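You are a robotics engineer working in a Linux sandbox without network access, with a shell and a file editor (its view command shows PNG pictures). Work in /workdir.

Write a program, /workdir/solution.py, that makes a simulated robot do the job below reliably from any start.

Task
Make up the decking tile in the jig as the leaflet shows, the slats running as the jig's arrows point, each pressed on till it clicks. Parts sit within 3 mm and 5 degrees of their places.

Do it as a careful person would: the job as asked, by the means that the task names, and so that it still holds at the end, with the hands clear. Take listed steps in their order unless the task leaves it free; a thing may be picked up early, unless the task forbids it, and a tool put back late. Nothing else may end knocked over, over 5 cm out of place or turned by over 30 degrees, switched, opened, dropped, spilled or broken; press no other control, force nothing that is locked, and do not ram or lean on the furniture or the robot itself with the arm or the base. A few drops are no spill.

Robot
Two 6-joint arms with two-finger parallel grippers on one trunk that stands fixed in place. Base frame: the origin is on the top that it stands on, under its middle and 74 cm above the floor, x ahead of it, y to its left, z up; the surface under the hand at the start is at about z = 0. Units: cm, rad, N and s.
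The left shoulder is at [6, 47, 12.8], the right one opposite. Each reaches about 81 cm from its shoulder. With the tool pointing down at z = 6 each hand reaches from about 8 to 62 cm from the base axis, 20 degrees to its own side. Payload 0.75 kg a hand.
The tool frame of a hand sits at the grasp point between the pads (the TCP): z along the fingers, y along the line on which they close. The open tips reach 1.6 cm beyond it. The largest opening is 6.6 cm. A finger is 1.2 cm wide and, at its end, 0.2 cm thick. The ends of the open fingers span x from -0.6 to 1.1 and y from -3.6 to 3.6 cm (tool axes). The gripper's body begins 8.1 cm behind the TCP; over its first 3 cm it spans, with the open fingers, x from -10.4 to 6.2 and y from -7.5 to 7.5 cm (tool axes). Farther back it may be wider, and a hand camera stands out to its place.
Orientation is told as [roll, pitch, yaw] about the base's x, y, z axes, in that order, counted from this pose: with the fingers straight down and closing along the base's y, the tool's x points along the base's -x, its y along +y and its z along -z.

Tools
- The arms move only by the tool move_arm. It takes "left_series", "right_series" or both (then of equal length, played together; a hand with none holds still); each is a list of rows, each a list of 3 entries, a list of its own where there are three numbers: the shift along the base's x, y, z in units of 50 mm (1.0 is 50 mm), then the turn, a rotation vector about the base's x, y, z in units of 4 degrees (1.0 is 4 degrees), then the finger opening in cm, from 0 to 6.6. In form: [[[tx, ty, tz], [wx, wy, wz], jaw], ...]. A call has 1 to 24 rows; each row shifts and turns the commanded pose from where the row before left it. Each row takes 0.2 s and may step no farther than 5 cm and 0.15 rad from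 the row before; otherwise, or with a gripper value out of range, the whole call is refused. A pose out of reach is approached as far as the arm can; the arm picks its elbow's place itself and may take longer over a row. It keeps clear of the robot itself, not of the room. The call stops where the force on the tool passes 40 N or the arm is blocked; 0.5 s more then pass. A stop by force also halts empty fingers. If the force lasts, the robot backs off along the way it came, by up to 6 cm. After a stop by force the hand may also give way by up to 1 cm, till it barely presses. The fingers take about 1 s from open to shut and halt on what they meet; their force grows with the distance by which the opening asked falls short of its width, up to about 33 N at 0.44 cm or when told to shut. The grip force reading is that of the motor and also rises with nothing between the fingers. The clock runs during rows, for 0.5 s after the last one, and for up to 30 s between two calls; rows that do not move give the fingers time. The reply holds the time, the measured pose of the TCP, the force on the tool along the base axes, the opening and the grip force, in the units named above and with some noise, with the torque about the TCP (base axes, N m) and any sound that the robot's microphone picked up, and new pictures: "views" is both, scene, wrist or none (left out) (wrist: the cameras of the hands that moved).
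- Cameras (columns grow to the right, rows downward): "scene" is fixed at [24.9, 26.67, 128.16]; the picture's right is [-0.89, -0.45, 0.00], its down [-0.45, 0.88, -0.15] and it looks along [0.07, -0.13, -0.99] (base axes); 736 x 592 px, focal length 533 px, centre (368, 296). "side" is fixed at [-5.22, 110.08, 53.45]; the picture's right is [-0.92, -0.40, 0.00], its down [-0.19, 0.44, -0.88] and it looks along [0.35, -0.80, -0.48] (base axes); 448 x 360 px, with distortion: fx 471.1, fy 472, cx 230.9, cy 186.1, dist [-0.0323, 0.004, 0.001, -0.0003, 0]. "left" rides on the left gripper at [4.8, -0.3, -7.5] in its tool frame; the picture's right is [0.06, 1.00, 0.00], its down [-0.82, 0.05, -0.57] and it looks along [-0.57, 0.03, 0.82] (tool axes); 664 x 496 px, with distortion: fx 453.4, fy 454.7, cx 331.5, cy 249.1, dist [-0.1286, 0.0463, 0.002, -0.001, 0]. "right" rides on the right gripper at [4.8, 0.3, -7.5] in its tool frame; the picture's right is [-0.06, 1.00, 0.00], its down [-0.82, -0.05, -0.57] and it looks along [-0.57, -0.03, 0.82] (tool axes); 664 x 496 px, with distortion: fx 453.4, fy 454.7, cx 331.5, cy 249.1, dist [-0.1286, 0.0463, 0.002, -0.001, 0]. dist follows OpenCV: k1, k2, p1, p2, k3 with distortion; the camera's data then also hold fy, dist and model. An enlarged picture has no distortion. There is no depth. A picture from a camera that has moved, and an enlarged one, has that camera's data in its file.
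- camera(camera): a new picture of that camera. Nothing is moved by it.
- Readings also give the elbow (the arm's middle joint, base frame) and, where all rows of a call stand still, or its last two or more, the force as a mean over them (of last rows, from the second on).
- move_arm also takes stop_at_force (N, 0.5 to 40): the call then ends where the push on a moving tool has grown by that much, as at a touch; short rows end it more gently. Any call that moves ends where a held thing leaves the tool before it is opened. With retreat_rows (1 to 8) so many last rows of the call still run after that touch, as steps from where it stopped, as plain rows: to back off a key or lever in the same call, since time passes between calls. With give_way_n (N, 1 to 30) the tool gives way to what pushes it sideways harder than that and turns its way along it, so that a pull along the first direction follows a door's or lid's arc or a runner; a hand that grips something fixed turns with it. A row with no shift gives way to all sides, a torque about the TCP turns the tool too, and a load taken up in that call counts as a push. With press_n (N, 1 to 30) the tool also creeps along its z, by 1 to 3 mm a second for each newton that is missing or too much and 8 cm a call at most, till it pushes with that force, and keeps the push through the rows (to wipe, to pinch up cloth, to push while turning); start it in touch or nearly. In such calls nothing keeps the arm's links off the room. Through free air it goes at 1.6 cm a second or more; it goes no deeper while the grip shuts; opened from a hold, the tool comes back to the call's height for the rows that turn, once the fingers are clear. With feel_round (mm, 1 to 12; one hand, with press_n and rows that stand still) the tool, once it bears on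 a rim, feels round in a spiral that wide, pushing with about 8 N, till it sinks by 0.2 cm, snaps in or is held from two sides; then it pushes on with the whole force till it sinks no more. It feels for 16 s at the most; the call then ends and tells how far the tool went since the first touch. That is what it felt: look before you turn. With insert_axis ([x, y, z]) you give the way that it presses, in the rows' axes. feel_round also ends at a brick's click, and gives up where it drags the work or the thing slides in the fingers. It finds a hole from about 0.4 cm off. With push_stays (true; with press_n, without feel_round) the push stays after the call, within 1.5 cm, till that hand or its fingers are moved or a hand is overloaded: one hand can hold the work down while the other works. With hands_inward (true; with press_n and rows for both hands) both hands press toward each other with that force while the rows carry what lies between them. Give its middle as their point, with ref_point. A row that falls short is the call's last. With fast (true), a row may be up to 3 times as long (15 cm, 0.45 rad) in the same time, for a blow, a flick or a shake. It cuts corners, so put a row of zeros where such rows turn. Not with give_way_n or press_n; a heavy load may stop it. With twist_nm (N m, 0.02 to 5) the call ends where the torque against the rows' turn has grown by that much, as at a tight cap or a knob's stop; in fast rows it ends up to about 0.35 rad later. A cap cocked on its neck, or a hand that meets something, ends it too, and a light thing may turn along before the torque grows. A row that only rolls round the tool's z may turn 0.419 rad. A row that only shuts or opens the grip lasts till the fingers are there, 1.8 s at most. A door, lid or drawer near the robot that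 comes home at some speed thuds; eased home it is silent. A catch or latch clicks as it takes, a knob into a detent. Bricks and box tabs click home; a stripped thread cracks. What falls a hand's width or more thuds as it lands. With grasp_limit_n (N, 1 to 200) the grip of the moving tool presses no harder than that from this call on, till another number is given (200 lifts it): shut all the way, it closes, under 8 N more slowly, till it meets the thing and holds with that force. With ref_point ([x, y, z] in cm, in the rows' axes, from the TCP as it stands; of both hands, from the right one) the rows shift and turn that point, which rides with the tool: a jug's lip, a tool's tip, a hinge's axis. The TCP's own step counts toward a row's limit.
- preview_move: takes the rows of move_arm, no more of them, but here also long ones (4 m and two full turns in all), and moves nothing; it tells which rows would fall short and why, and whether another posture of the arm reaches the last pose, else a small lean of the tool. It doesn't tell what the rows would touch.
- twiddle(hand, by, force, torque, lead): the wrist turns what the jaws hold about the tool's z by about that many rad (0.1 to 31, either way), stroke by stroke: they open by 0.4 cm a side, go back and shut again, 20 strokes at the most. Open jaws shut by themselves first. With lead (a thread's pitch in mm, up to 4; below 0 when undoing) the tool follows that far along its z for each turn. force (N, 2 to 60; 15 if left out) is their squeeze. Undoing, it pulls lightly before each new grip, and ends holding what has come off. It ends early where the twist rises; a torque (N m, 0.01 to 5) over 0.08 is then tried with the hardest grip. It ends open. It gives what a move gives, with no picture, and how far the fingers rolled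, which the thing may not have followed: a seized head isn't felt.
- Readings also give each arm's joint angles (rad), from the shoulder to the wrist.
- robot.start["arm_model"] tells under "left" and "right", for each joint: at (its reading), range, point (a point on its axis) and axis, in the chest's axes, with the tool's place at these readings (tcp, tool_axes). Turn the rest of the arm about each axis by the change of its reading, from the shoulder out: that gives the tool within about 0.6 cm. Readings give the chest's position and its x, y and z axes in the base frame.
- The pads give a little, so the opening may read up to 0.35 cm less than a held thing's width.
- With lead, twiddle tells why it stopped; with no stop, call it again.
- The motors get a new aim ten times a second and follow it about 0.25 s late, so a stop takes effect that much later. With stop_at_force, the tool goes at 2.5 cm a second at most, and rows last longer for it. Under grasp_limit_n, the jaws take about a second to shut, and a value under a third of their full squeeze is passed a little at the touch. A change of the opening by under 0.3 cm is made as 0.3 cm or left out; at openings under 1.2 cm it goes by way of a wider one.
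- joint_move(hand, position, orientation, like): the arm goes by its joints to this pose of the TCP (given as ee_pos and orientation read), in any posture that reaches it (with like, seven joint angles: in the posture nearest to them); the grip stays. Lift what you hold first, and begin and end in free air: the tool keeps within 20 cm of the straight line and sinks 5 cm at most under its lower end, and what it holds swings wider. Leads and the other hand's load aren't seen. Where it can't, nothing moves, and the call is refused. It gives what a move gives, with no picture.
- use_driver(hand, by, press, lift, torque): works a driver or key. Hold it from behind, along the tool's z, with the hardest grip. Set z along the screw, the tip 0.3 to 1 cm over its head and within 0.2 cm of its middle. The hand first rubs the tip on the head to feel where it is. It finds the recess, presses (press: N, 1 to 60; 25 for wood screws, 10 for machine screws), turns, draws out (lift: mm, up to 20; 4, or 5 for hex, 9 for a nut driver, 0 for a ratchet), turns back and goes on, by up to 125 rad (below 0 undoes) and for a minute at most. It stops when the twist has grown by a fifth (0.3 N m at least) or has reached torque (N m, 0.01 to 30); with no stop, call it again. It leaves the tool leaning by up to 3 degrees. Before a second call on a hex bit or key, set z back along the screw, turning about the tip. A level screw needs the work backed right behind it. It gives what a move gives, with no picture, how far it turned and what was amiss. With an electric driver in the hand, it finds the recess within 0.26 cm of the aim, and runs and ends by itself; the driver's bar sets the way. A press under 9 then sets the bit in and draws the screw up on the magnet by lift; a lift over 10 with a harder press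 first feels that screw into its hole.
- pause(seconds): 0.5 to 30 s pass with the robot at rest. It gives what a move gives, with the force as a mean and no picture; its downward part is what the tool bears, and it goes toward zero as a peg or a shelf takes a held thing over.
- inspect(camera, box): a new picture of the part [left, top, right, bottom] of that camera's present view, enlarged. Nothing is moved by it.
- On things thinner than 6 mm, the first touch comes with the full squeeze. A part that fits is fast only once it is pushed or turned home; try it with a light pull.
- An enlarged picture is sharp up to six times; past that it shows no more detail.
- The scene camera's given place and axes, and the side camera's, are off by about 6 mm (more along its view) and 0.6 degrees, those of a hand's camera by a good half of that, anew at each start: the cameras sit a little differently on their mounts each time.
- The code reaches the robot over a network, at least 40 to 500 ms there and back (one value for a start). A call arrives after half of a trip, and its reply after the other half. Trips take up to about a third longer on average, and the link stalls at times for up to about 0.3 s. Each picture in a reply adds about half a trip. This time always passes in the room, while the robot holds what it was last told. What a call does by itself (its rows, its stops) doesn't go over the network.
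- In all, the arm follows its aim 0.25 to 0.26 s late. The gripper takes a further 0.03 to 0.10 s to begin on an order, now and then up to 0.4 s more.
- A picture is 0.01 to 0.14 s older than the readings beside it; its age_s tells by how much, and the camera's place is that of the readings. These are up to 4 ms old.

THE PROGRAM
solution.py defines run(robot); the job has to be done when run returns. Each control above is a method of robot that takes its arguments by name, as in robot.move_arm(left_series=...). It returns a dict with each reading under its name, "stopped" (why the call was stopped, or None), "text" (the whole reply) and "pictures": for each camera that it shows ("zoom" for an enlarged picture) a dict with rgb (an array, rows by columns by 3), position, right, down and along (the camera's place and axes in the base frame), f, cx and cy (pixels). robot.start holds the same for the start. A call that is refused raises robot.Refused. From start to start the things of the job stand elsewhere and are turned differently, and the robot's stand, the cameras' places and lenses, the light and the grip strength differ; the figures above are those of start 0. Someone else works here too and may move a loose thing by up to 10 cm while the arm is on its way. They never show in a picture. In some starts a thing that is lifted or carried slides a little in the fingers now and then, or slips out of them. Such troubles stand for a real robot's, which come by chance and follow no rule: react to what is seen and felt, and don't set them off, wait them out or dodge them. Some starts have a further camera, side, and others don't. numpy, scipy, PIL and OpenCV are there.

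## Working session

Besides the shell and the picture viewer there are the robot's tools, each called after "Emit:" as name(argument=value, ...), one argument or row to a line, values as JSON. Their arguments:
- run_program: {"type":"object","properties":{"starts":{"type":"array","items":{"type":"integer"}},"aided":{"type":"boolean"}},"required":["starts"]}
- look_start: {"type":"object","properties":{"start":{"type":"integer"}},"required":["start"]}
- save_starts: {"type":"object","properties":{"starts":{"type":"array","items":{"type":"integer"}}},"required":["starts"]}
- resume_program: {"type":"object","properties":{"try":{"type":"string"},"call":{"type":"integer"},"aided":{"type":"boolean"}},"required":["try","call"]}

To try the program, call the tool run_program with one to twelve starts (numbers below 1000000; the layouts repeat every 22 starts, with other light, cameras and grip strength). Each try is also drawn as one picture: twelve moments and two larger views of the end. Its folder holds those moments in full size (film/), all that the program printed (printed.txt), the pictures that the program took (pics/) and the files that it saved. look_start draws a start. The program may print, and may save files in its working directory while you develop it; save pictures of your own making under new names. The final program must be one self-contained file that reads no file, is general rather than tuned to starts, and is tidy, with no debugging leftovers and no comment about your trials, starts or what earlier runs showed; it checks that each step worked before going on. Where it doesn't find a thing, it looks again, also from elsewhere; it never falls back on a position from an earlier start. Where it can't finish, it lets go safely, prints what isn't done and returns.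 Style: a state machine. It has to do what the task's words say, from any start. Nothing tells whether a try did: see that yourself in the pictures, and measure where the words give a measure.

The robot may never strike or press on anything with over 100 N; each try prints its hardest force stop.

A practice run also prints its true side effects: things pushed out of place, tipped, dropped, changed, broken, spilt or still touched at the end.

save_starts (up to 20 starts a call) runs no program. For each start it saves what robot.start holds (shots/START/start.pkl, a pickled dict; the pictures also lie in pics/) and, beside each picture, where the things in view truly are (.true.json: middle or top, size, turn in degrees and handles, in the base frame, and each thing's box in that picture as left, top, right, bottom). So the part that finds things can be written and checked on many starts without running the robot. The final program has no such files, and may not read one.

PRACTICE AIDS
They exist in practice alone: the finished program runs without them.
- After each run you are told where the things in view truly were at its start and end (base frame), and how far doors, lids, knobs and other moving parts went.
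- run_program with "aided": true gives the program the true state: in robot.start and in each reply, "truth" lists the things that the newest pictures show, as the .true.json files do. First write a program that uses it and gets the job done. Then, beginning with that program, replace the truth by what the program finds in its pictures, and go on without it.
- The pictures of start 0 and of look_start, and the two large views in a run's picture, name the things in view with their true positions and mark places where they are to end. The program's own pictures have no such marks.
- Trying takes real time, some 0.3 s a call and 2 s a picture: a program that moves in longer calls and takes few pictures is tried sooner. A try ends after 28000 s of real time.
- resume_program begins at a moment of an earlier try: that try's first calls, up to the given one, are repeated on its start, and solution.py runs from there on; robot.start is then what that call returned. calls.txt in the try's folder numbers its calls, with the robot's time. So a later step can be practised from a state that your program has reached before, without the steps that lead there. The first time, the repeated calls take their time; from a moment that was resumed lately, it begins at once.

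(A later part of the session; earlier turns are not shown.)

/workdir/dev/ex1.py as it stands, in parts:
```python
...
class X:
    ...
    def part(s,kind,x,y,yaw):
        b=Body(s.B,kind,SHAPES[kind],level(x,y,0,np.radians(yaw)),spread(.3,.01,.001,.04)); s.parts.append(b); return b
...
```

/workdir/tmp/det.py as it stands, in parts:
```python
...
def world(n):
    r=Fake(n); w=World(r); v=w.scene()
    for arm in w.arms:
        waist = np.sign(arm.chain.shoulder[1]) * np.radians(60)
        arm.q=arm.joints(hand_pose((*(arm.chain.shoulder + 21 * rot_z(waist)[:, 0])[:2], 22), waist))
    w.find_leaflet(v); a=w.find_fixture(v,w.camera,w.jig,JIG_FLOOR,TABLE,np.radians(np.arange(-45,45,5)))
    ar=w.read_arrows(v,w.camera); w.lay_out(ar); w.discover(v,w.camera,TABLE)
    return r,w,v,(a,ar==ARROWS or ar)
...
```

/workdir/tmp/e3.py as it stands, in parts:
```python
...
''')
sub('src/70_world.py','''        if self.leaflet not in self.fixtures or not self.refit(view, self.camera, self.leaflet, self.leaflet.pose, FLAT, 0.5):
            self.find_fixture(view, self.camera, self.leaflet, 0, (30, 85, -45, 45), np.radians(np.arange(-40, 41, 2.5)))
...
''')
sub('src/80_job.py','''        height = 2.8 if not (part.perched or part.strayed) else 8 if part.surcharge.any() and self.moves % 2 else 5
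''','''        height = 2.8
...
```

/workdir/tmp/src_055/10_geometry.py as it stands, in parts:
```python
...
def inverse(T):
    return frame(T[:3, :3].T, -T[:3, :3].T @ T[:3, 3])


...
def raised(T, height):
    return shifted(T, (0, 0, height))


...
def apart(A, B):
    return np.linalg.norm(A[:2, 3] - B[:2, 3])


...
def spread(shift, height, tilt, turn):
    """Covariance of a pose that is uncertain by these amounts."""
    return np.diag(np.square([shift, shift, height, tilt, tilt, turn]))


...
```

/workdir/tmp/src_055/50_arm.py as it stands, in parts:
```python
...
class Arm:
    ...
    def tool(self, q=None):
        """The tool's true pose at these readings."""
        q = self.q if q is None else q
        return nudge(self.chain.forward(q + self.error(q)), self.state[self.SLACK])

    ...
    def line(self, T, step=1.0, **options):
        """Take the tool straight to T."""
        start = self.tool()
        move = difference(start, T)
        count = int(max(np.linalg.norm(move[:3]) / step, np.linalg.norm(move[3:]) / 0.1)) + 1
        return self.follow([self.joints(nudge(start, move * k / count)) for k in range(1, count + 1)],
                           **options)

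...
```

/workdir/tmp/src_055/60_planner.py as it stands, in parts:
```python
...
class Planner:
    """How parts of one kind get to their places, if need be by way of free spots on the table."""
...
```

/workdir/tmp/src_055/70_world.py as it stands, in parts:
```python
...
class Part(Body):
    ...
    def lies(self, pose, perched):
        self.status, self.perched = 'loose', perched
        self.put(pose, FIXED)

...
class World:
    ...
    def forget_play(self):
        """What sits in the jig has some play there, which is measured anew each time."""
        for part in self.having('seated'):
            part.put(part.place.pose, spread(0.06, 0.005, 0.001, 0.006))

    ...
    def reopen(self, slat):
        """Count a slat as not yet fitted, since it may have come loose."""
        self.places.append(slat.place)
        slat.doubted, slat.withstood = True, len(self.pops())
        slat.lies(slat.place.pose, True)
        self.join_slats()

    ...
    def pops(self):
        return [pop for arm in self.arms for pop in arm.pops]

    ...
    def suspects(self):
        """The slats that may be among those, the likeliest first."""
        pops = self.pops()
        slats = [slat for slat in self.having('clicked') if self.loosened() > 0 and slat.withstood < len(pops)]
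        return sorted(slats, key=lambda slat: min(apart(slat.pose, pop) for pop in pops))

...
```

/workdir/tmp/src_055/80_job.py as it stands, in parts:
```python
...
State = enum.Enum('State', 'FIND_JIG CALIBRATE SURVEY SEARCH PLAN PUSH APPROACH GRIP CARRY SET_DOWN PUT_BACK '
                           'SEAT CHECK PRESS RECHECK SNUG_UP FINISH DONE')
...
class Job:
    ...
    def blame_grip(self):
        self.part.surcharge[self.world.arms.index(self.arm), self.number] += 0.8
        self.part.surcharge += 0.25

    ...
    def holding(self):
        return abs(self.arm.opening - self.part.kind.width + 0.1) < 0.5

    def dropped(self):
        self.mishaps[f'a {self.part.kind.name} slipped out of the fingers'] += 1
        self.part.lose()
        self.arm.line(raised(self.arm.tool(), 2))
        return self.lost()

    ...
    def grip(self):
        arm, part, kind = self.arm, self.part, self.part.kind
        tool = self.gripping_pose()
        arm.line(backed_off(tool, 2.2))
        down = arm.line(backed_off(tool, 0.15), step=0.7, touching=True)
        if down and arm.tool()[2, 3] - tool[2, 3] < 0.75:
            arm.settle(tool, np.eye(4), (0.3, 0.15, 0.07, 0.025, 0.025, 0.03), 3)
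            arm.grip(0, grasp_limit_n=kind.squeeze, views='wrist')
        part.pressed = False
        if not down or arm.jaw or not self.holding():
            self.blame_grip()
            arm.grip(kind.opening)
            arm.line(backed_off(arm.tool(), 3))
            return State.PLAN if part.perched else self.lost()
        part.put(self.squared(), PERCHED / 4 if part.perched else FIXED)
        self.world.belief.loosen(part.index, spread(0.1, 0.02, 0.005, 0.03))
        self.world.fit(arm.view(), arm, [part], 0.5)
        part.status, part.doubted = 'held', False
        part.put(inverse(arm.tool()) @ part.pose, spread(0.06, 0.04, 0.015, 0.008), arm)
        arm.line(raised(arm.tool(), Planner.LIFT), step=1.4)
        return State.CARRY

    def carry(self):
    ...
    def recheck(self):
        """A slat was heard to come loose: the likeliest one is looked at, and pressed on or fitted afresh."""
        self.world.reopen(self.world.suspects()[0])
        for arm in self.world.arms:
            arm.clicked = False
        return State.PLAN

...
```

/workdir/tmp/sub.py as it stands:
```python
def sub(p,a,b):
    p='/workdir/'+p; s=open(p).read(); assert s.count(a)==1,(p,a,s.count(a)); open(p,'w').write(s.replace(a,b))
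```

Emit:
run_program(
  starts=[248,3,11,16,8,14,20,9],
  aided=true,
)

```text
start 248: the program ran to its end; ended at 1936 s after 707 calls; force stops 0; side effects: none; picture: runs/056_start248/film.png
truly, at the start (base frame, cm): corner joiner middle [64.2, 38.8, 0.9], turned 145.0 degrees; tile mat middle [27.0, 58.0, 1.1], turned 5.0 degrees; tile mat middle [15.0, 21.1, 1.1], turned 35.0 degrees; tile mat middle [49.3, 34.2, 1.1], turned -10.0 degrees; tile mat middle [55.1, 54.4, 1.1], turned 25.0 degrees; dark slat middle [14.3, -1.9, 0.9], turned 46.0 degrees; pale slat middle [33.8, -36.5, 0.9], turned 120.0 degrees; dark slat middle [65.7, -24.7, 0.9], turned 120.0 degrees; dark slat middle [55.6, -12.7, 0.9], turned -100.0 degrees; pale slat middle [48.9, -12.1, 0.9], turned -91.0 degrees; dark slat middle [23.1, -28.3, 0.9], turned -77.0 degrees; dark slat middle [11.9, -19.6, 0.9], turned 54.0 degrees; pale slat middle [42.0, -14.4, 0.9], turned -103.0 degrees; dark slat middle [42.8, -32.4, 0.9], turned -89.0 degrees; dark slat middle [49.7, -45.0, 0.9], turned 8.0 degrees; pale slat middle [26.4, -12.1, 0.9], turned 105.0 degrees
truly, at the end (base frame, cm): corner joiner middle [37.5, 10.0, 1.8], turned 179.0 degrees; tile mat middle [31.1, 3.9, 2.5], turned 0.0 degrees; tile mat middle [43.8, 3.7, 2.5], turned -90.0 degrees; tile mat middle [43.9, 16.3, 2.5], turned 0.0 degrees; tile mat middle [31.2, 16.3, 2.5], turned -90.0 degrees; dark slat middle [31.1, 8.0, 3.8], turned 0.0 degrees; pale slat middle [43.9, 16.3, 3.8], turned -180.0 degrees; dark slat middle [43.9, 20.4, 3.8], turned 180.0 degrees; dark slat middle [43.9, 12.2, 3.8], turned 0.0 degrees; pale slat middle [31.2, 16.3, 3.8], turned -90.0 degrees;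 dark slat middle [31.1, -0.2, 3.8], turned 0.0 degrees; dark slat middle [47.9, 3.7, 3.8], turned 90.0 degrees; pale slat middle [43.8, 3.7, 3.8], turned -90.0 degrees; dark slat middle [39.7, 3.7, 3.8], turned 90.0 degrees; dark slat middle [27.1, 16.3, 3.8], turned 90.0 degrees; pale slat middle [31.1, 3.9, 3.8], turned 180.0 degrees
!! CARRY SURVEY 83
!! CARRY SURVEY 241
!! CARRY SURVEY 255
!! CARRY SURVEY 307
STATE [] loosened 0
prise [31.3 3.9] -3.5 -1.0 opened 0.33 loose 2
[('dark', [31.4, -0.4, 3.9], 0.0), ('pale', [31.4, 3.6, 3.9], 180.0)]
!! GRIP PLAN 346
  press [31.5 -0.2] doubted 1
  press [31.5 3.9] doubted 1
STATE [] loosened 0
prise [31.3 16.6] 0 1.0 opened 1.04 loose 2
[('pale', [31.5, 16.1, 3.9], -90.0), ('dark', [26.4, 16.0, 4.2], 98.0)]
  press [31.4 16.3] doubted 1
  press [27.2 16.3] refitted 1
!! CARRY SURVEY 501
!! CARRY SURVEY 604
STATE [] loosened 0
prise [31.5 3.9] 4 1.0 opened 1.18 loose 2
[('dark', [31.3, 7.7, 3.9], 0.0), ('pale', [31.3, 3.7, 3.9], 180.0)]
  press [31.1 16.4] doubted 0
  press [27.1 16.4] doubted 0
!! GRIP PLAN 658
  press [31.4 -0.2] doubted 0
  press [31.4 3.8] doubted 1
  press [39.7 3.9] doubted 0
  press [31.4 7.9] doubted 1
The tile is made up, and every slat has clicked.
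On the way: a mat slipped out of the fingers (1 x), a pale slat slipped out of the fingers (2 x), a dark slat slipped out of the fingers (3 x), something was heard to come loose (3 x).
moves 41 calls 707 real 1371

start 3: the program ran to its end; ended at 1529 s after 628 calls; force stops 0; side effects: none; picture: runs/056_start3/film.png
truly, at the start (base frame, cm): corner joiner middle [51.3, 35.8, 0.9], turned -40.0 degrees; tile mat middle [23.2, 50.5, 1.1], turned -167.0 degrees; tile mat middle [15.4, 27.4, 1.1], turned 91.0 degrees; tile mat middle [30.3, 32.7, 1.1], turned -89.0 degrees; tile mat middle [50.0, 57.4, 1.1], turned -81.0 degrees; dark slat middle [18.5, 5.8, 0.9], turned 104.0 degrees; pale slat middle [22.6, -21.4, 0.9], turned -85.0 degrees; dark slat middle [8.1, -14.3, 0.9], turned 89.0 degrees; dark slat middle [67.1, -18.6, 0.9], turned 44.0 degrees; pale slat middle [31.8, -29.9, 0.9], turned -101.0 degrees; dark slat middle [9.2, -30.5, 0.9], turned 83.0 degrees; dark slat middle [29.8, -14.3, 0.9], turned -95.0 degrees; pale slat middle [44.1, -15.1, 0.9], turned -89.0 degrees; dark slat middle [70.1, -31.4, 0.9], turned -38.0 degrees; dark slat middle [46.3, -36.7, 0.9], turned 114.0 degrees; pale slat middle [38.4, -15.2, 0.9], turned -88.0 degrees
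truly, at the end (base frame, cm): corner joiner middle [37.5, 10.0, 1.8], turned -1.0 degrees; tile mat middle [43.8, 3.7, 2.5], turned 90.0 degrees; tile mat middle [31.2, 16.3, 2.5], turned 90.0 degrees; tile mat middle [31.2, 3.7, 2.5], turned 0.0 degrees; tile mat middle [43.9, 16.3, 2.5], turned 0.0 degrees; dark slat middle [27.1, 16.3, 3.8], turned 90.0 degrees; pale slat middle [43.9, 16.3, 3.8], turned 0.0 degrees; dark slat middle [43.9, 12.2, 3.8], turned 180.0 degrees; dark slat middle [47.9, 3.7, 3.8], turned 90.0 degrees; pale slat middle [31.2, 3.7, 3.8], turned 0.0 degrees; dark slat middle [43.9, 20.4, 3.8], turned 0.0 degrees; dark slat middle [31.1, -0.4, 3.8], turned 180.0 degrees; pale slat middle [31.2, 16.3, 3.8], turned -90.0 degrees; dark slat middle [31.2, 7.8, 3.8], turned 180.0 degrees; dark slat middle [39.7, 3.7, 3.8], turned -90.0 degrees; pale slat middle [43.8, 3.7, 3.8], turned -90.0 degrees
!! APPROACH SURVEY 72
!! CARRY SURVEY 318
STATE [] loosened 0
prise [30.8 3.8] -3.5 -1.0 opened 1.20 loose 0
[]
!! CARRY SURVEY 373
STATE [] loosened 0
prise [43.4 3.9] 0 1.0 opened 1.45 loose 0
[]
!! CARRY SURVEY 447
STATE [] loosened 0
prise [43.3 16.5] 4 -1.0 opened 1.18 loose 2
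[('pale', [43.9, 16.1, 3.9], 0.0), ('dark', [43.8, 12.1, 3.9], 180.0)]
  press [43.4 12.4] doubted 1
  press [43.4 16.5] doubted 1
The tile is made up, and every slat has clicked.
On the way: a dark slat slipped out of the fingers (3 x), something was heard to come loose (1 x).
moves 33 calls 628 real 1052

start 11: the program ran to its end; ended at 1656 s after 625 calls; force stops 1, the hardest at 40 N; side effects: none; picture: runs/056_start11/film.png
truly, at the start (base frame, cm): corner joiner middle [42.2, 45.4, 0.9], turned 15.0 degrees; tile mat middle [25.1, 40.9, 1.1], turned 87.0 degrees; tile mat middle [21.2, 20.7, 1.1], turned -95.0 degrees; tile mat middle [36.1, 25.7, 1.1], turned -89.0 degrees; tile mat middle [69.1, 26.1, 1.1], turned 24.0 degrees; dark slat middle [5.7, -24.6, 0.9], turned 123.0 degrees; pale slat middle [20.6, -34.6, 0.9], turned -112.0 degrees; dark slat middle [31.6, -36.4, 0.9], turned -66.0 degrees; dark slat middle [51.8, -22.6, 0.9], turned 129.0 degrees; pale slat middle [55.2, 13.0, 0.9], turned -83.0 degrees; dark slat middle [21.4, -20.3, 0.9], turned -51.0 degrees; dark slat middle [13.8, -5.4, 0.9], turned -76.0 degrees; pale slat middle [41.7, -23.7, 0.9], turned -92.0 degrees; dark slat middle [41.8, -40.7, 0.9], turned -81.0 degrees; dark slat middle [63.8, -44.4, 0.9], turned -179.0 degrees; pale slat middle [34.0, -21.1, 0.9], turned 79.0 degrees
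truly, at the end (base frame, cm): corner joiner middle [37.5, 0.0, 1.8], turned 89.0 degrees; tile mat middle [31.3, 6.3, 2.5], turned 90.0 degrees; tile mat middle [31.4, -6.4, 2.5], turned -180.0 degrees; tile mat middle [43.8, 6.1, 2.5], turned 180.0 degrees; tile mat middle [43.8, -6.4, 2.5], turned 90.0 degrees; dark slat middle [5.7, -24.6, 0.9], turned 123.0 degrees; pale slat middle [31.3, 6.3, 3.8], turned -90.0 degrees; dark slat middle [39.7, -6.4, 3.8], turned -90.0 degrees; dark slat middle [27.2, 6.3, 3.8], turned -91.0 degrees; pale slat middle [43.8, 6.1, 3.8], turned 0.0 degrees; dark slat middle [31.4, -10.5, 3.8], turned 0.0 degrees; dark slat middle [13.8, -5.4, 0.9], turned -76.0 degrees; pale slat middle [43.8, -6.4, 3.8], turned 90.0 degrees; dark slat middle [31.4, -2.3, 3.8], turned 0.0 degrees; dark slat middle [43.9, 10.2, 3.8], turned 180.0 degrees; pale slat middle [42.4, -23.4, 0.9], turned 4.0 degrees
!! CARRY SURVEY 189
STATE [] loosened 0
prise [31.3 -6.2] -3.5 -1.0 opened 1.09 loose 2
[('dark', [31.5, -10.7, 4.3], -3.0), ('pale', [31.5, -5.6, 4.3], 1.0)]
!! GRIP PLAN 286
  press [31.5 -6] refitted 1
  press [31.3 -10.2] refitted 1
STATE [] loosened 0
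prise [31.5 -6] 0 1.0 opened 1.20 loose 2
[('dark', [31.3, -1.7, 4.3], 5.0), ('pale', [31.4, -6.4, 3.9], 0.0)]
  press [31.5 -6] doubted 1
!! CARRY SURVEY 419
!! SURVEY SEARCH 422
!! CHECK PLAN 483
!! CARRY SURVEY 501
!! CHECK PLAN 519
  press [43.8 10.7] refitted 1
!! PRESS PLAN 559
!! GRIP PLAN 568
!! PRESS PLAN 581
!! GRIP PLAN 590
!! PRESS PLAN 604
!! GRIP PLAN 613
!! GRIP PLAN 625
moves 33 calls 625 real 1113

start 16: the program ran to its end; ended at 1639 s after 665 calls; force stops 0; side effects: none; picture: runs/056_start16/film.png
truly, at the start (base frame, cm): corner joiner middle [56.5, 32.4, 0.9], turned -51.0 degrees; tile mat middle [27.8, 43.7, 1.1], turned -4.0 degrees; tile mat middle [13.2, 21.2, 1.1], turned -13.0 degrees; tile mat middle [37.2, 27.1, 1.1], turned -62.0 degrees; tile mat middle [47.3, 46.1, 1.1], turned -174.0 degrees; dark slat middle [12.6, -13.0, 0.9], turned 86.0 degrees; pale slat middle [26.7, -39.4, 0.9], turned -107.0 degrees; dark slat middle [35.8, -38.8, 0.9], turned -89.0 degrees; dark slat middle [60.0, -37.3, 0.9], turned 160.0 degrees; pale slat middle [52.8, -24.7, 0.9], turned 55.0 degrees; dark slat middle [24.3, -26.7, 0.9], turned 31.0 degrees; dark slat middle [18.0, 5.2, 0.9], turned 78.0 degrees; pale slat middle [41.6, -24.8, 0.9], turned -86.0 degrees; dark slat middle [42.3, -38.7, 0.9], turned -92.0 degrees; dark slat middle [59.0, -47.8, 0.9], turned -16.0 degrees; pale slat middle [35.2, -21.1, 0.9], turned -83.0 degrees
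truly, at the end (base frame, cm): corner joiner middle [37.5, 0.0, 1.8], turned -88.0 degrees; tile mat middle [31.1, 6.1, 2.5], turned -90.0 degrees; tile mat middle [31.2, -6.3, 2.5], turned 0.0 degrees; tile mat middle [43.9, -6.2, 2.5], turned -90.0 degrees; tile mat middle [43.7, 6.4, 2.5], turned 180.0 degrees; dark slat middle [43.7, 2.3, 3.8], turned 0.0 degrees; pale slat middle [43.7, 6.4, 3.8], turned 0.0 degrees; dark slat middle [31.2, -2.2, 3.8], turned 0.0 degrees; dark slat middle [43.7, 10.5, 3.8], turned 180.0 degrees; pale slat middle [31.2, -6.3, 3.8], turned 0.0 degrees; dark slat middle [31.2, -10.4, 3.8], turned 0.0 degrees; dark slat middle [35.2, 6.1, 3.8], turned 90.0 degrees; pale slat middle [43.9, -6.2, 3.8], turned 90.0 degrees; dark slat middle [39.8, -6.2, 3.8], turned -90.0 degrees; dark slat middle [48.0, -6.2, 3.8], turned 90.0 degrees; pale slat middle [31.1, 6.1, 3.8], turned 90.0 degrees
!! CARRY SURVEY 134
!! CARRY SURVEY 174
STATE [] loosened 0
prise [43.3 -6.3] -3.5 1.0 opened 0.30 loose 2
[('dark', [39.4, -6.1, 4.2], -87.0), ('pale', [44.3, -6.1, 4.3], 87.0)]
  press [43.4 -6.2] refitted 1
  press [30.6 -2.1] refitted 1
STATE [] loosened 0
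prise [43.4 -6.2] 0 1.0 opened 0.08 loose 1
[('dark', [39.6, -6.1, 3.9], -90.0)]
  press [43.3 -6.3] doubted 0
  press [39.2 -6.2] doubted 1
  press [43.3 -6.2] doubted 0
  press [39.2 -6.2] doubted 0
  press [47.4 -6.2] doubted 0
  press [30.8 -2.1] refitted 1
STATE [] loosened 0
prise [43.3 -6.2] 4 1.0 opened 1.22 loose 2
[('pale', [43.8, -6.1, 3.9], 90.0), ('dark', [39.3, -5.9, 4.3], -91.0)]
  press [43.3 -6.4] doubted 1
!! GRIP PLAN 634
  press [39.2 -6.4] doubted 1
The tile is made up, and every slat has clicked.
On the way: a mat slipped out of the fingers (1 x), a pale slat slipped out of the fingers (1 x), something was heard to come loose (4 x).
moves 34 calls 665 real 1183

start 8: the program ran to its end; ended at 1549 s after 630 calls; force stops 0; side effects: none; picture: runs/056_start8/film.png
truly, at the start (base frame, cm): corner joiner middle [50.7, 39.4, 0.9], turned -54.0 degrees; tile mat middle [26.8, 53.7, 1.1], turned 177.0 degrees; tile mat middle [13.4, 26.6, 1.1], turned -109.0 degrees; tile mat middle [38.2, 30.6, 1.1], turned 86.0 degrees; tile mat middle [56.3, 53.2, 1.1], turned -112.0 degrees; dark slat middle [17.7, -11.5, 0.9], turned 51.0 degrees; pale slat middle [29.0, -25.4, 0.9], turned -91.0 degrees; dark slat middle [39.4, -27.3, 0.9], turned -115.0 degrees; dark slat middle [55.5, -13.5, 0.9], turned -92.0 degrees; pale slat middle [63.6, -18.9, 0.9], turned 120.0 degrees; dark slat middle [17.7, -27.5, 0.9], turned -151.0 degrees; dark slat middle [13.2, 7.1, 0.9], turned 154.0 degrees; pale slat middle [45.3, -12.3, 0.9], turned 156.0 degrees; dark slat middle [36.1, -42.5, 0.9], turned -32.0 degrees; dark slat middle [65.1, -33.9, 0.9], turned -25.0 degrees; pale slat middle [30.5, -7.9, 0.9], turned 2.0 degrees
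truly, at the end (base frame, cm): corner joiner middle [37.5, 10.0, 1.8], turned -90.0 degrees; tile mat middle [43.9, 16.3, 2.5], turned 180.0 degrees; tile mat middle [31.2, 3.7, 2.5], turned -180.0 degrees; tile mat middle [31.1, 16.3, 2.5], turned 90.0 degrees; tile mat middle [43.9, 3.6, 2.5], turned -90.0 degrees; dark slat middle [27.0, 16.3, 3.8], turned 90.0 degrees; pale slat middle [31.1, 16.3, 3.8], turned -90.0 degrees; dark slat middle [43.8, 12.2, 3.8], turned 0.0 degrees; dark slat middle [48.0, 3.6, 3.8], turned -90.0 degrees; pale slat middle [43.9, 16.3, 3.8], turned 180.0 degrees; dark slat middle [31.2, -0.4, 3.8], turned 180.0 degrees; dark slat middle [31.2, 7.8, 3.8], turned -180.0 degrees; pale slat middle [31.2, 3.7, 3.8], turned -180.0 degrees; dark slat middle [35.2, 16.3, 3.8], turned -90.0 degrees; dark slat middle [43.9, 20.4, 3.8], turned 180.0 degrees; pale slat middle [43.9, 3.6, 3.8], turned 90.0 degrees
!! CARRY SURVEY 34
!! CARRY SURVEY 218
!! CARRY SURVEY 302
STATE [] loosened 0
prise [30.8 3.3] -3.5 -1.0 opened 1.20 loose 0
[]
STATE [] loosened 0
prise [30.8 3.3] 0 1.0 opened 0.02 loose 2
[('dark', [31.3, 7.7, 3.9], 180.0), ('pale', [31.3, 3.7, 3.9], -180.0)]
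  press [30.9 3.4] doubted 1
  press [30.9 7.5] doubted 1
!! CARRY SURVEY 493
STATE [] loosened 0
prise [43.5 15.9] 4 1.0 opened 0.00 loose 2
[('pale', [43.8, 16.1, 3.9], 180.0), ('dark', [43.8, 20.2, 3.9], -180.0)]
  press [30.9 3.4] doubted 0
  press [31 7.5] doubted 0
  press [43.6 15.7] doubted 1
  press [43.7 19.8] doubted 1
The tile is made up, and every slat has clicked.
On the way: a joiner slipped out of the fingers (1 x), a pale slat slipped out of the fingers (1 x), a dark slat slipped out of the fingers (2 x), something was heard to come loose (3 x).
moves 33 calls 630 real 1032

start 14: the program ran to its end; ended at 1297 s after 555 calls; force stops 0; side effects: none; picture: runs/056_start14/film.png
truly, at the start (base frame, cm): corner joiner middle [58.9, 24.0, 0.9], turned 50.0 degrees; tile mat middle [16.3, 31.6, 1.1], turned 55.0 degrees; tile mat middle [16.0, 12.8, 1.1], turned -64.0 degrees; tile mat middle [49.3, 10.1, 1.1], turned 178.0 degrees; tile mat middle [37.6, 26.7, 1.1], turned 70.0 degrees; dark slat middle [12.6, -13.9, 0.9], turned -39.0 degrees; pale slat middle [29.5, -46.2, 0.9], turned -166.0 degrees; dark slat middle [39.0, -59.5, 0.9], turned -115.0 degrees; dark slat middle [64.3, -36.0, 0.9], turned 8.0 degrees; pale slat middle [53.2, -32.6, 0.9], turned -86.0 degrees; dark slat middle [19.8, -58.1, 0.9], turned -37.0 degrees; dark slat middle [21.0, -29.9, 0.9], turned -74.0 degrees; pale slat middle [42.9, -31.1, 0.9], turned -88.0 degrees; dark slat middle [51.5, -49.0, 0.9], turned -177.0 degrees; dark slat middle [67.9, -47.0, 0.9], turned -106.0 degrees; pale slat middle [29.3, -34.6, 0.9], turned -82.0 degrees
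truly, at the end (base frame, cm): corner joiner middle [37.5, -9.9, 1.8], turned -90.0 degrees; tile mat middle [49.4, -20.1, 3.5], turned 92.0 degrees; tile mat middle [31.2, -16.1, 2.5], turned 0.0 degrees; tile mat middle [43.9, -3.6, 2.5], turned 180.0 degrees; tile mat middle [31.3, -3.6, 2.5], turned -90.0 degrees; dark slat middle [27.2, -3.6, 3.8], turned -90.0 degrees; pale slat middle [43.9, -3.6, 3.8], turned 0.0 degrees; dark slat middle [53.5, -19.9, 4.8], turned -87.0 degrees; dark slat middle [43.8, 0.5, 3.9], turned 0.0 degrees; pale slat middle [49.4, -20.1, 4.8], turned -88.0 degrees; dark slat middle [31.2, -12.0, 3.8], turned 0.0 degrees; dark slat middle [40.7, -21.1, 3.1], turned -80.0 degrees; pale slat middle [31.3, -3.6, 3.8], turned -90.0 degrees; dark slat middle [31.2, -20.2, 3.8], turned 180.0 degrees; dark slat middle [67.9, -47.0, 0.9], turned -106.0 degrees; pale slat middle [31.2, -16.1, 3.8], turned 0.0 degrees
STATE [] loosened 0
prise [44.1 -16] -3.5 -1.0 opened 0.28 loose 2
[('dark', [48.2, -16.1, 4.2], -93.0), ('pale', [43.6, -16.1, 4.2], -88.0)]
  press [48.2 -16.1] refitted 1
  press [44.1 -16] refitted 1
!! APPROACH SURVEY 344
STATE [] loosened 0
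prise [44.1 -16] 0 1.0 opened 0.00 loose 1
[('tile', [48.5, -20.0, 3.5], 80.0), ('dark', [52.5, -20.7, 4.8], -100.0), ('pale', [48.5, -20.0, 4.8], -100.0), ('dark', [39.7, -19.9, 3.0], -101.0)]
!! GRIP PLAN 425
!! GRIP PLAN 431
!! GRIP PLAN 438
!! GRIP PLAN 446
!! GRIP PLAN 457
!! GRIP PLAN 465
!! GRIP PLAN 472
!! GRIP PLAN 479
!! GRIP PLAN 490
!! GRIP PLAN 499
!! GRIP PLAN 506
!! GRIP PLAN 513
!! CARRY SURVEY 555
moves 36 calls 555 real 912

start 20: the program ran to its end; ended at 1630 s after 687 calls; force stops 1, the hardest at 40 N; side effects: none; picture: runs/056_start20/film.png
truly, at the start (base frame, cm): corner joiner middle [54.6, 23.0, 0.9], turned -78.0 degrees; tile mat middle [24.4, 54.4, 1.1], turned 103.0 degrees; tile mat middle [12.9, 27.2, 1.1], turned -15.0 degrees; tile mat middle [44.1, 34.4, 1.1], turned -96.0 degrees; tile mat middle [52.5, 55.2, 1.1], turned -129.0 degrees; dark slat middle [12.7, -12.5, 0.9], turned -86.0 degrees; pale slat middle [23.4, -25.6, 0.9], turned -121.0 degrees; dark slat middle [42.1, -41.0, 0.9], turned -62.0 degrees; dark slat middle [55.7, -5.8, 0.9], turned -82.0 degrees; pale slat middle [48.9, -13.5, 0.9], turned -90.0 degrees; dark slat middle [26.4, -41.7, 0.9], turned 21.0 degrees; dark slat middle [15.3, 11.1, 0.9], turned -88.0 degrees; pale slat middle [42.0, -13.0, 0.9], turned -96.0 degrees; dark slat middle [36.0, -27.2, 0.9], turned 21.0 degrees; dark slat middle [54.2, -34.6, 0.9], turned -97.0 degrees; pale slat middle [33.0, -15.0, 0.9], turned -93.0 degrees
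truly, at the end (base frame, cm): corner joiner middle [37.5, 10.0, 1.8], turned -90.0 degrees; tile mat middle [31.2, 16.3, 2.5], turned 90.0 degrees; tile mat middle [43.8, 3.6, 2.5], turned 90.0 degrees; tile mat middle [31.2, 3.8, 2.5], turned 180.0 degrees; tile mat middle [43.9, 16.3, 2.5], turned 180.0 degrees; dark slat middle [47.9, 3.6, 3.8], turned -90.0 degrees; pale slat middle [43.9, 16.3, 3.8], turned 0.0 degrees; dark slat middle [31.1, -0.3, 3.8], turned 0.0 degrees; dark slat middle [43.9, 20.4, 3.8], turned 180.0 degrees; pale slat middle [43.8, 3.6, 3.8], turned -90.0 degrees; dark slat middle [27.1, 16.3, 3.8], turned 90.0 degrees; dark slat middle [31.2, 7.9, 3.8], turned 180.0 degrees; pale slat middle [31.2, 3.8, 3.8], turned 0.0 degrees; dark slat middle [35.3, 16.3, 3.8], turned 90.0 degrees; dark slat middle [39.7, 3.7, 3.8], turned 90.0 degrees; pale slat middle [31.2, 16.3, 3.8], turned -90.0 degrees
!! CARRY SURVEY 205
STATE [('dark', [55.7, -5.8, 0.9], -82.0)] loosened 0
prise [30.7 16.5] -3.5 1.0 opened 1.12 loose 2
[('dark', [55.7, -5.8, 0.9], -82.0), ('dark', [26.7, 15.9, 4.3], -90.0), ('pale', [31.4, 16.1, 3.9], -89.0)]
!! CARRY SURVEY 328
!! SURVEY SEARCH 331
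  press [30.8 16.4] doubted 1
!! GRIP PLAN 409
  press [26.7 16.4] refitted 1
!! SET_DOWN SURVEY 442
!! CARRY SURVEY 474
STATE [('dark', [55.7, -5.8, 0.9], -82.0)] loosened 0
prise [43.5 4] 0 1.0 opened 0.40 loose 2
[('dark', [55.7, -5.8, 0.9], -82.0), ('pale', [43.8, 3.7, 3.9], -90.0), ('dark', [39.8, 3.7, 3.9], 90.0)]
  press [43.4 4] doubted 1
  press [39.3 3.9] doubted 1
!! APPROACH SURVEY 527
STATE [] loosened 0
prise [43.4 4] 4 -1.0 opened 1.46 loose 0
[]
The tile is made up, and every slat has clicked.
On the way: a pale slat slipped out of the fingers (1 x), a dark slat slipped out of the fingers (2 x), something was heard to come loose (2 x).
moves 34 calls 687 real 1135

start 9: the program ran to its end; ended at 1850 s after 714 calls; force stops 0; side effects: none; picture: runs/056_start9/film.png
truly, at the start (base frame, cm): corner joiner middle [60.6, 37.2, 0.9], turned 53.0 degrees; tile mat middle [27.2, 51.8, 1.1], turned -160.0 degrees; tile mat middle [14.8, 28.2, 1.1], turned 15.0 degrees; tile mat middle [45.3, 33.3, 1.1], turned -99.0 degrees; tile mat middle [50.6, 51.8, 1.1], turned -138.0 degrees; dark slat middle [13.2, -2.1, 0.9], turned 129.0 degrees; pale slat middle [27.7, -33.7, 0.9], turned -97.0 degrees; dark slat middle [35.9, -31.0, 0.9], turned 87.0 degrees; dark slat middle [54.9, -15.6, 0.9], turned -88.0 degrees; pale slat middle [49.3, -14.1, 0.9], turned -93.0 degrees; dark slat middle [10.7, -26.3, 0.9], turned -176.0 degrees; dark slat middle [24.9, -16.7, 0.9], turned -117.0 degrees; pale slat middle [41.9, -10.1, 0.9], turned -81.0 degrees; dark slat middle [42.6, -29.4, 0.9], turned -99.0 degrees; dark slat middle [70.5, -24.8, 0.9], turned -143.0 degrees; pale slat middle [34.4, -12.0, 0.9], turned -82.0 degrees
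truly, at the end (base frame, cm): corner joiner middle [37.5, 10.0, 1.8], turned 179.0 degrees; tile mat middle [43.9, 16.3, 2.5], turned 180.0 degrees; tile mat middle [31.1, 3.8, 2.5], turned 0.0 degrees; tile mat middle [43.6, 3.7, 2.5], turned 90.0 degrees; tile mat middle [31.2, 16.3, 2.5], turned -90.0 degrees; dark slat middle [39.5, 3.7, 3.8], turned 90.0 degrees; pale slat middle [43.9, 16.3, 3.8], turned 180.0 degrees; dark slat middle [27.1, 16.4, 3.8], turned 90.0 degrees; dark slat middle [43.9, 20.4, 3.8], turned 180.0 degrees; pale slat middle [43.6, 3.7, 3.8], turned -90.0 degrees; dark slat middle [43.9, 12.2, 3.8], turned 0.0 degrees; dark slat middle [31.1, 7.9, 3.8], turned 180.0 degrees; pale slat middle [31.2, 16.3, 3.8], turned -90.0 degrees; dark slat middle [38.3, 7.6, 5.7], turned 69.0 degrees; dark slat middle [47.7, 3.6, 3.8], turned -90.0 degrees; pale slat middle [31.1, 3.8, 3.9], turned 1.0 degrees
!! CARRY SURVEY 41
STATE [] loosened 0
prise [31.5 4] -3.5 -1.0 opened 0.34 loose 2
[('dark', [31.3, -0.7, 4.2], 177.0), ('pale', [31.4, 3.9, 4.2], 2.0)]
  press [31.4 8.2] refitted 1
  press [31.5 4.1] doubted 1
!! CARRY SURVEY 362
!! CARRY SURVEY 402
STATE [] loosened 0
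prise [44.1 4.4] 0 1.0 opened 0.32 loose 2
[('pale', [44.4, 3.7, 4.2], -83.0), ('dark', [39.5, 3.7, 4.2], 88.0)]
  press [44.1 4.3] refitted 1
  press [43.9 12.8] refitted 1
STATE [] loosened 0
prise [31.5 4.1] 4 -1.0 opened 1.39 loose 2
[('pale', [31.2, 3.8, 3.9], 1.0)]
  press [43.9 4.3] doubted 0
!! APPROACH SURVEY 628
!! SURVEY SEARCH 631
!! PLAN SEARCH 674
Not done, since a dark slat was not found. Still to be fitted: dark slat (1 x).
On the way: a joiner slipped out of the fingers (1 x), a dark slat slipped out of the fingers (2 x), something was heard to come loose (3 x).
moves 33 calls 714 real 1266
```

```bash
cd /workdir; grep -v "MATS" runs/056_start248/log.txt | awk '/^RECHECK #3[0-9][0-9]/,/^PRESS #35/' | cut -c1-150 | head -40; echo ......; grep -v "MATS" runs/056_start248/log.txt | awk '/^RECHECK #64/,/^PRESS #66/' | cut -c1-150 | tail -32; echo; echo ===== 11;  grep -v "MATS" runs/056_start11/log.txt | awk '/^prise \[31.5 -6\]/,0' | grep -v "settle\|ov.*jig" | cut -c1-150 | head -150
```

```text
RECHECK #338 t=533 call=485 sim=916
PLAN #338 t=533 call=485 sim=916
  == dark9 [31.5 -0.2 2.9 0.9 0.1] right pitch 0 off [0 0 0.8] PERCHED
APPROACH #338 t=536 call=485 sim=916
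    ov157 #341  jig  0.59 [0.4 -0.4 0.1 0.1 0 -0.2]
    ov158 #341  dark9  1.00 [2.8 -0.5 5.2 -0.2 -0.6 -0.4]
GRIP #341 t=542 call=492 sim=932
    settle 0.4 in 0 [1.1 -0.1 -0.3 0.1 0.1 0.3]
    grip 0 -> 0.0
    grip 5.0 -> 5.0
  !! GRIP -> PLAN
PLAN #346 t=549 call=498 sim=942
  == dark9 [31.8 -0.2 3.4 0.6 0.7] left pitch 0 off [0 0 0.8] PERCHED
APPROACH #349 t=555 call=503 sim=956
    ov159 #352  jig  0.53 [-1.1 0.1 -0.7 -0.1 0 0.2]
    ov160 #352  dark9  1.00 [0.4 -1.4 -0.5 0.2 0.3 -0.2]
PRESS #352 t=562 call=509 sim=970
RECHECK #356 t=566 call=514 sim=978
PLAN #356 t=566 call=514 sim=978
  == pale5 [31.4 3.9 2.9 0.9 0.1] left pitch 0 off [0 0 0.4] PERCHED
APPROACH #356 t=568 call=514 sim=978
    ov161 #358  jig  0.66 [0.7 1.3 0.6 0 0 -0.3]
    ov162 #358  pale5  1.00 [-2.1 -2.4 4.2 0 0.2 0]
PRESS #358 t=573 call=518 sim=989
......
RECHECK #644 t=1236 call=1119 sim=1769
PLAN #644 t=1236 call=1119 sim=1769
  == dark11 [27 16.4 2.9 90.4 0.2] left pitch 0 off [0 0 0.8] PERCHED
APPROACH #644 t=1238 call=1119 sim=1769
    ov264 #645  jig  0.55 [0.8 -1.7 0.5 -0.1 -0.2 -0.1]
    ov265 #645  dark11  1.00 [-2.1 -0.1 1.8 0.4 -0.7 0.1]
PRESS #645 t=1242 call=1123 sim=1775
    pressed 26 [-0.2 0.2 18.6] [-5.2, 7.6, 28.3] False
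  press [27.1 16.4] doubted 0
SURVEY #649 t=1251 call=1132 sim=1783
RECHECK #649 t=1251 call=1132 sim=1783
PLAN #649 t=1251 call=1132 sim=1783
  == dark9 [31.4 -0.2 2.9 0.7 0.1] left pitch 0 off [0 0 0.8] PERCHED
APPROACH #649 t=1253 call=1132 sim=1783
    ov266 #652  jig  0.52 [1.1 -0.7 0.3 0.1 0 -0.2]
    ov267 #652  dark9  1.00 [2.4 -0.9 6.4 0.1 -2.8 0.1]
GRIP #652 t=1264 call=1142 sim=1799
    settle 0.9 in 1 [0 0.5 -0.7 -0.3 0.2 0]
    grip 0 -> 0.0
    grip 5.0 -> 5.0
  !! GRIP -> PLAN
PLAN #658 t=1274 call=1152 sim=1810
  == dark9 [31.7 -0.3 3.5 0.8 2.9] left pitch -10 off [0 0 0.8] PERCHED
APPROACH #658 t=1276 call=1152 sim=1810
    ov268 #660  jig  0.62 [0 -0.3 0.8 0.3 0.2 0]
    ov269 #660  dark9  1.00 [-5.1 2.8 -3.6 -0.6 2.3 -0.4]
PRESS #660 t=1284 call=1159 sim=1821

===== 11
prise [31.5 -6] 0 1.0 opened 1.20 loose 2
[('dark', [31.3, -1.7, 4.3], 5.0), ('pale', [31.4, -6.4, 3.9], 0.0)]
RECHECK #404 t=617 call=558 sim=1028
PLAN #404 t=617 call=558 sim=1028
  == pale5 [31.3 -6 2.9 0 0.2] right pitch 10 off [0 0 0.4] PERCHED
APPROACH #404 t=620 call=558 sim=1028
    ov187 #406  pale5  1.00 [1.2 -2.1 3.4 0.1 -1 0.5]
PRESS #406 t=627 call=566 sim=1042
    #409 stopped in row 5 (right hand): the force on the tool passed its limit at 40 N (the readings are from after the stop) heard: snap
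    pressed 26 [1.6 2 17.6] [-0.4, -0.1, 3.6] True
  press [31.5 -6] doubted 1
SURVEY #410 t=632 call=570 sim=1049
RECHECK #410 t=632 call=570 sim=1049
PLAN #410 t=632 call=570 sim=1049
  == dark13 [31.5 -1.9 2.9 0.2 0.2] right pitch 0 off [0 0 0.8] PERCHED
APPROACH #410 t=634 call=570 sim=1049
    ov189 #411  dark13  1.00 [-1.4 3.4 5.1 1.1 -4.3 5.3]
GRIP #411 t=637 call=573 sim=1054
    grip 0 -> 3.5
    ov190 #417  dark13  0.98 [-0.3 0.1 -1.1 0.8 0.3 -0.2]
    #418 stopped in row 2 (right hand): the held thing left the tool
    in hand [-1.2 0.1 -8.9 0.8 -3.8 -0.1]
CARRY #418 t=644 call=579 sim=1063
  !! CARRY -> SURVEY
SURVEY #419 t=645 call=580 sim=1064
  LOST ['dark13']
  !! SURVEY -> SEARCH
SEARCH #422 t=652 call=586 sim=1075
    ov191 #426  dark13  0.27 [0.5 -0.6 0.3 0 0 -0.6]
    ov192 #426  dark13  0.43 [5.2 -4.9 -1.3 -0.1 -0.1 -2.7]
    ov193 #426  dark13  0.48 [-2.5 1.2 -0.4 0 0.1 2.9]
    ov194 #426  dark13  0.40 [-3.2 -4.1 -0.1 0 0 -2.4]
    ov195 #426  dark13  0.44 [1.2 -2 0 0 0 2.3]
    ov196 #426  dark13  0.42 [5.1 0.1 0.5 0 -0.1 1.2]
    ov197 #426  dark13  0.18 [-3.2 6.7 -0.3 0 0 -2.8]
    ov198 #426  dark13  0.46 [0.9 3.7 0.3 0 -0.1 -1.5]
    ov199 #433  dark13  0.09 [-0.3 -2.2 0.2 0 0 1]
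    ov200 #437  dark13  0.38 [-4.9 -1.1 1.3 0 0.1 -0.9]
    ov201 #437  dark13  0.09 [3.4 0.6 1.2 0.1 -0.1 -2.7]
    ov202 #437  dark13  0.07 [-1.5 0.6 0 0 0 0.1]
    ov203 #450  dark13  0.22 [1.5 -2.1 0.4 0 0 0.2]
    ov204 #450  dark13  0.06 [0 -2.1 0.4 0 0 0.1]
    ov205 #450  dark13  0.07 [-0.4 -1.8 0.4 0 0 0]
    ov206 #450  dark13  0.04 [-1.4 -1.9 0.4 0 0 0]
    ov207 #450  dark13  0.06 [2 -2.1 0.4 0 0 0.3]
    ov208 #450  dark13  0.04 [-0.2 -1.8 0.4 0 0 0.2]
    ov209 #450  dark13  0.03 [-2.8 -1.8 0.5 0 0 0.1]
    ov210 #450  dark13  0.03 [0.1 -1.7 0.4 0 0 0.2]
    ov211 #450  dark13  0.00 [0 -2.1 0.5 -0.1 0 0.3]
    ov212 #450  dark13  0.08 [2 -1.1 0.4 0 0 0.6]
    ov213 #450  dark13  0.00 [0 -1.7 0.5 0 0 2.6]
    ov214 #450  dark13  0.00 [-0.4 -1.4 0.4 0 0 1.8]
    ov215 #457  dark13  0.32 [2.4 -0.2 0.1 0 0 -3.7]
    ov216 #457  dark13  0.32 [-0.3 -3.1 -0.3 0 -0.1 -1]
    ov217 #457  dark13  0.51 [5.3 0.8 0.8 0.1 0 0.2]
    ov218 #457  dark13  0.21 [0 -3.8 -0.3 0 0 -0.5]
    ov219 #459  dark13  0.41 [2.7 -4.8 -0.2 0.1 0 7.6]
    ov220 #459  dark13  0.39 [0.8 -0.6 0 0 0 7.6]
    ov221 #459  dark13  0.40 [12.4 3 0.3 0 -0.1 0.6]
    ov222 #459  dark13  0.23 [-0.7 -5 0 0 0 4.3]
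    ov223 #459  dark13  0.17 [-1.9 -1.6 0 0 0 0.8]
    ov224 #459  dark13  0.21 [-11.6 3.3 -0.1 0 0 -0.4]
    ov225 #461  dark13  0.29 [2.8 -0.6 -0.9 -0.1 0 0.5]
    ov226 #461  dark13  0.03 [1 3.2 0 0 0 0.9]
    ov227 #461  dark13  0.46 [-3.9 4.8 0.4 0 -0.1 7.4]
    ov228 #461  dark13  0.26 [-1.7 0.5 -0.1 0 0 -2.2]
    ov229 #461  dark13  0.18 [0.9 1.9 0.1 0 0 -1]
    ov230 #461  dark13  0.27 [-2.9 -3.7 0 0 0 -1.7]
    ov231 #461  dark13  0.09 [-0.8 -1.8 0 0 0 0.8]
    ov232 #461  dark13  0.26 [0.1 4 0.5 0.1 0 1.2]
    ov233 #461  dark13  0.27 [6.9 4.7 0.1 0 0 2.7]
    ov234 #461  dark13  0.24 [-3.1 4.9 0.5 0.1 0 3.4]
    ov235 #461  dark13  0.14 [-1.8 -0.2 -0.1 0 0 -0.7]
    ov236 #463  dark13  0.08 [1.9 -2.8 0.5 -0.1 0 -2.4]
    ov237 #463  dark13  0.04 [-0.3 -2 0.6 -0.1 0 -2.6]
    ov238 #463  dark13  0.34 [-6.2 -1.2 0.8 -0.1 0.1 -0.1]
    ov239 #463  dark13  0.32 [-0.6 -1.8 0.5 0 0 0]
PLAN #464 t=790 call=716 sim=1269
  == dark16 [64.1 -44.3 0 0.8 0] right pitch -10 off [0 0 0.8] 
APPROACH #464 t=792 call=716 sim=1269
    ov240 #466  dark16  1.00 [-1 1.7 1.7 0 0 0.1]
GRIP #466 t=799 call=723 sim=1279
    grip 0 -> 3.5
    ov241 #472  dark16  1.00 [0.1 -0.1 1.9 -0.1 0 0]
    in hand [0.3 -0.1 -2.2 -0.1 0.1 0]
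CARRY #473 t=805 call=729 sim=1287
    to [31.5 -1.8 2.9 0.2 0.2]
SEAT #475 t=813 call=737 sim=1295
    ov242 #475  dark16  0.86 [-0.2 -0.1 1.2 -0.1 1.2 0.2]
    ov243 #475  dark16 tight 0.77 [-0.3 0 0.3 -0.2 0.2 0]
    ov245 #477  dark16  0.83 [0.2 -0.3 1.1 -0.5 -4 -0.4]
    #479  heard: snap
    release at [1.1 3.2 17.9 0.4 -1 0.2] TRUE[1 2 18 0] F [-5.7, -8.6, 23.3] held 3.5 mat [1.3 -0.4 0]
    grip 5.0 -> 4.59
CHECK #483 t=834 call=757 sim=1309
    ov248 #483  dark16  0.50 [0.3 -1.9 0.7 1.8 -0.5 0.6]
  !! CHECK -> PLAN
PLAN #483 t=835 call=757 sim=1309
    #484 stopped in row 7 (right hand): the arm was blocked (hand on something outside) heard: pop
    #486  heard: thud
  == dark16 [31.4 -2 3 0.2 0.2] left pitch 10 off [0 0 0.8] PERCHED
APPROACH #487 t=849 call=769 sim=1326
    ov250 #490  dark16  1.00 [3.6 -13.9 15.9 0.5 1.5 -6.5]
GRIP #490 t=858 call=776 sim=1340
    grip 0 -> 3.53
    ov251 #494  dark16  0.88 [0 -0.2 0.1 0 -1.1 0]
    in hand [0.8 0.2 6.5 0 -0.1 0]
CARRY #495 t=864 call=783 sim=1347
  >> DROP dark16 [31.7 -2 8.1 -0.2 41.1]
    release at [-2.5 -1 52.3 -5.6 -62.7 167.9] TRUE[-2.8 -6.7 50 180] F [5.5, -7.8, -2.9] held 3.53 mat [1.4 -0.8 0]
    grip 6.6 -> 6.61
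  !! CARRY -> SURVEY
SURVEY #501 t=872 call=791 sim=1357
    ov252 #504 scene dark13  0.34 [-3.6 4.5 0 0 0 0]
    ov253 #504 scene dark16SIDE  0.45 [-1.1 4.8 1.9 2 -7.2 0.3]
PLAN #504 t=881 call=797 sim=1367
  == dark13 [32.3 -3 2.8 -1 0] left pitch 10 off [0 0 0.8] PERCHED
APPROACH #504 t=883 call=797 sim=1367
    ov255 #507  dark13  0.00 [0 0 0 0 0 0]
    poises 0.96[31.7 -3 4.7 -1.2 2.6] 0.95[31.7 -2.8 4.8 -1.1 7.2] 0.88S[31.9 -3.7 3.2 -1.2 1.8]
    ov256 #507  dark13  1.00 [0 0 0.5 0.2 -0.9 -0.1]
GRIP #507 t=894 call=806 sim=1385
    grip 0 -> 3.53
    ov257 #510  dark13  0.99 [-0.3 -0.2 -0.9 -0.4 -1.4 -0.2]
    in hand [3.5 0.2 5 0.4 -0.3 -0.2]
CARRY #511 t=899 call=811 sim=1392
    to [31.4 -2.1 2.9 0.3 0.2]
SEAT #512 t=902 call=814 sim=1394
    ov258 #512  dark13  0.98 [0.3 0.1 0.5 -0.1 -0.4 0]
    ov259 #512  dark13 tight 0.99 [0.2 0.1 0.4 -0.1 -0.3 0]
    ov261 #513  dark13  0.98 [0.1 0 0.2 0 0.3 0]
    ov262 #513  dark13 tight 0.98 [0 0 0.2 0 0.2 0]
    release at [-0.2 1.8 17.6 0 0.9 0] TRUE[2 -1 18 0] F [0.7, -2.7, 19.7] held 3.53 mat [0 0.7 0.1]
    #518  left hand out of reach, approached as far as the arm can: row 1 (row 1: the arm can't take that pose from this posture; short by 0.0 cm and 
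    grip 5.0 -> 5.01
CHECK #519 t=912 call=824 sim=1404
    ov265 #519  dark13  0.02 [0.2 -0.4 -0.4 0.1 -0.1 -0.1]
  !! CHECK -> PLAN
PLAN #519 t=913 call=824 sim=1404
  == dark13 [31.3 -1.9 3 0.3 0.2] left pitch 0 off [0 0 0.8] PERCHED
APPROACH #519 t=915 call=824 sim=1404
    ov267 #520  dark13  1.00 [0.4 -2 16.3 0 0.3 -0.1]
GRIP #520 t=919 call=827 sim=1409
    grip 0 -> 3.53
    ov268 #526  dark13  0.99 [0.1 0.1 -0.1 0.2 -0.2 0]
    in hand [-0.3 0 6.3 -0.3 -0.5 0]
CARRY #527 t=927 call=835 sim=1418
    to [43.8 10.6 2.9 0.2 0.2]
SEAT #528 t=931 call=839 sim=1422
    ov269 #528  dark13  0.87 [0.1 -0.1 0.9 0.3 -1 -0.2]
```

```bash
cd /workdir/tmp && cat > e.py <<'E'
from sub import sub
A,W,J='src/50_arm.py','src/70_world.py','src/80_job.py'
sub(W,"key=lambda slat: min(apart(slat.pose, pop) for pop in pops))","key=lambda slat: [apart(slat.pose, pop) for pop in pops[::-1]])")
sub(J,"""        self.world.reopen(self.world.suspects()[0])
""","""        self.world.reopen(self.world.suspects()[0])
        self.world.forget_play()
""")
sub(J,"""        part.status, part.doubted = 'held', False
        part.put(inverse(arm.tool()) @ part.pose, spread(0.06, 0.04, 0.015, 0.008), arm)
        arm.line(raised(arm.tool(), Planner.LIFT), step=1.4)
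        return State.CARRY
""","""        part.status, part.doubted, origin = 'held', False, part.pose
        part.put(inverse(arm.tool()) @ origin, spread(0.06, 0.04, 0.015, 0.008), arm)
        arm.line(raised(arm.tool(), Planner.LIFT), step=1.4)
        if part.perched and not self.holding():  # it has slid back to where it lay
            self.dropped()
            self.blame_grip()
            part.lies(origin, True)
            return State.PLAN
        return State.CARRY
""")
E
python e.py; cd ..; grep -n "perched" src/80_job.py | head -40
```

```text
160:        if not part.perched:
303:        parts = [part for part in parts if part.perched or part.kind is not kind][:1] or parts
306:        picks = [self.planner.pick(part.pose, part.surcharge, not part.perched) for part in parts]
344:        if part.perched or part.strayed:  # it may stick up; after a failure, look from another height too
350:        if part.perched:
376:            return State.PLAN if part.perched else self.lost()
377:        part.put(self.squared(), PERCHED / 4 if part.perched else FIXED)
383:        if part.perched and not self.holding():  # it has slid back to where it lay
451:        part.perched = True
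460:            self.part.perched = self.part.pressed = True
```

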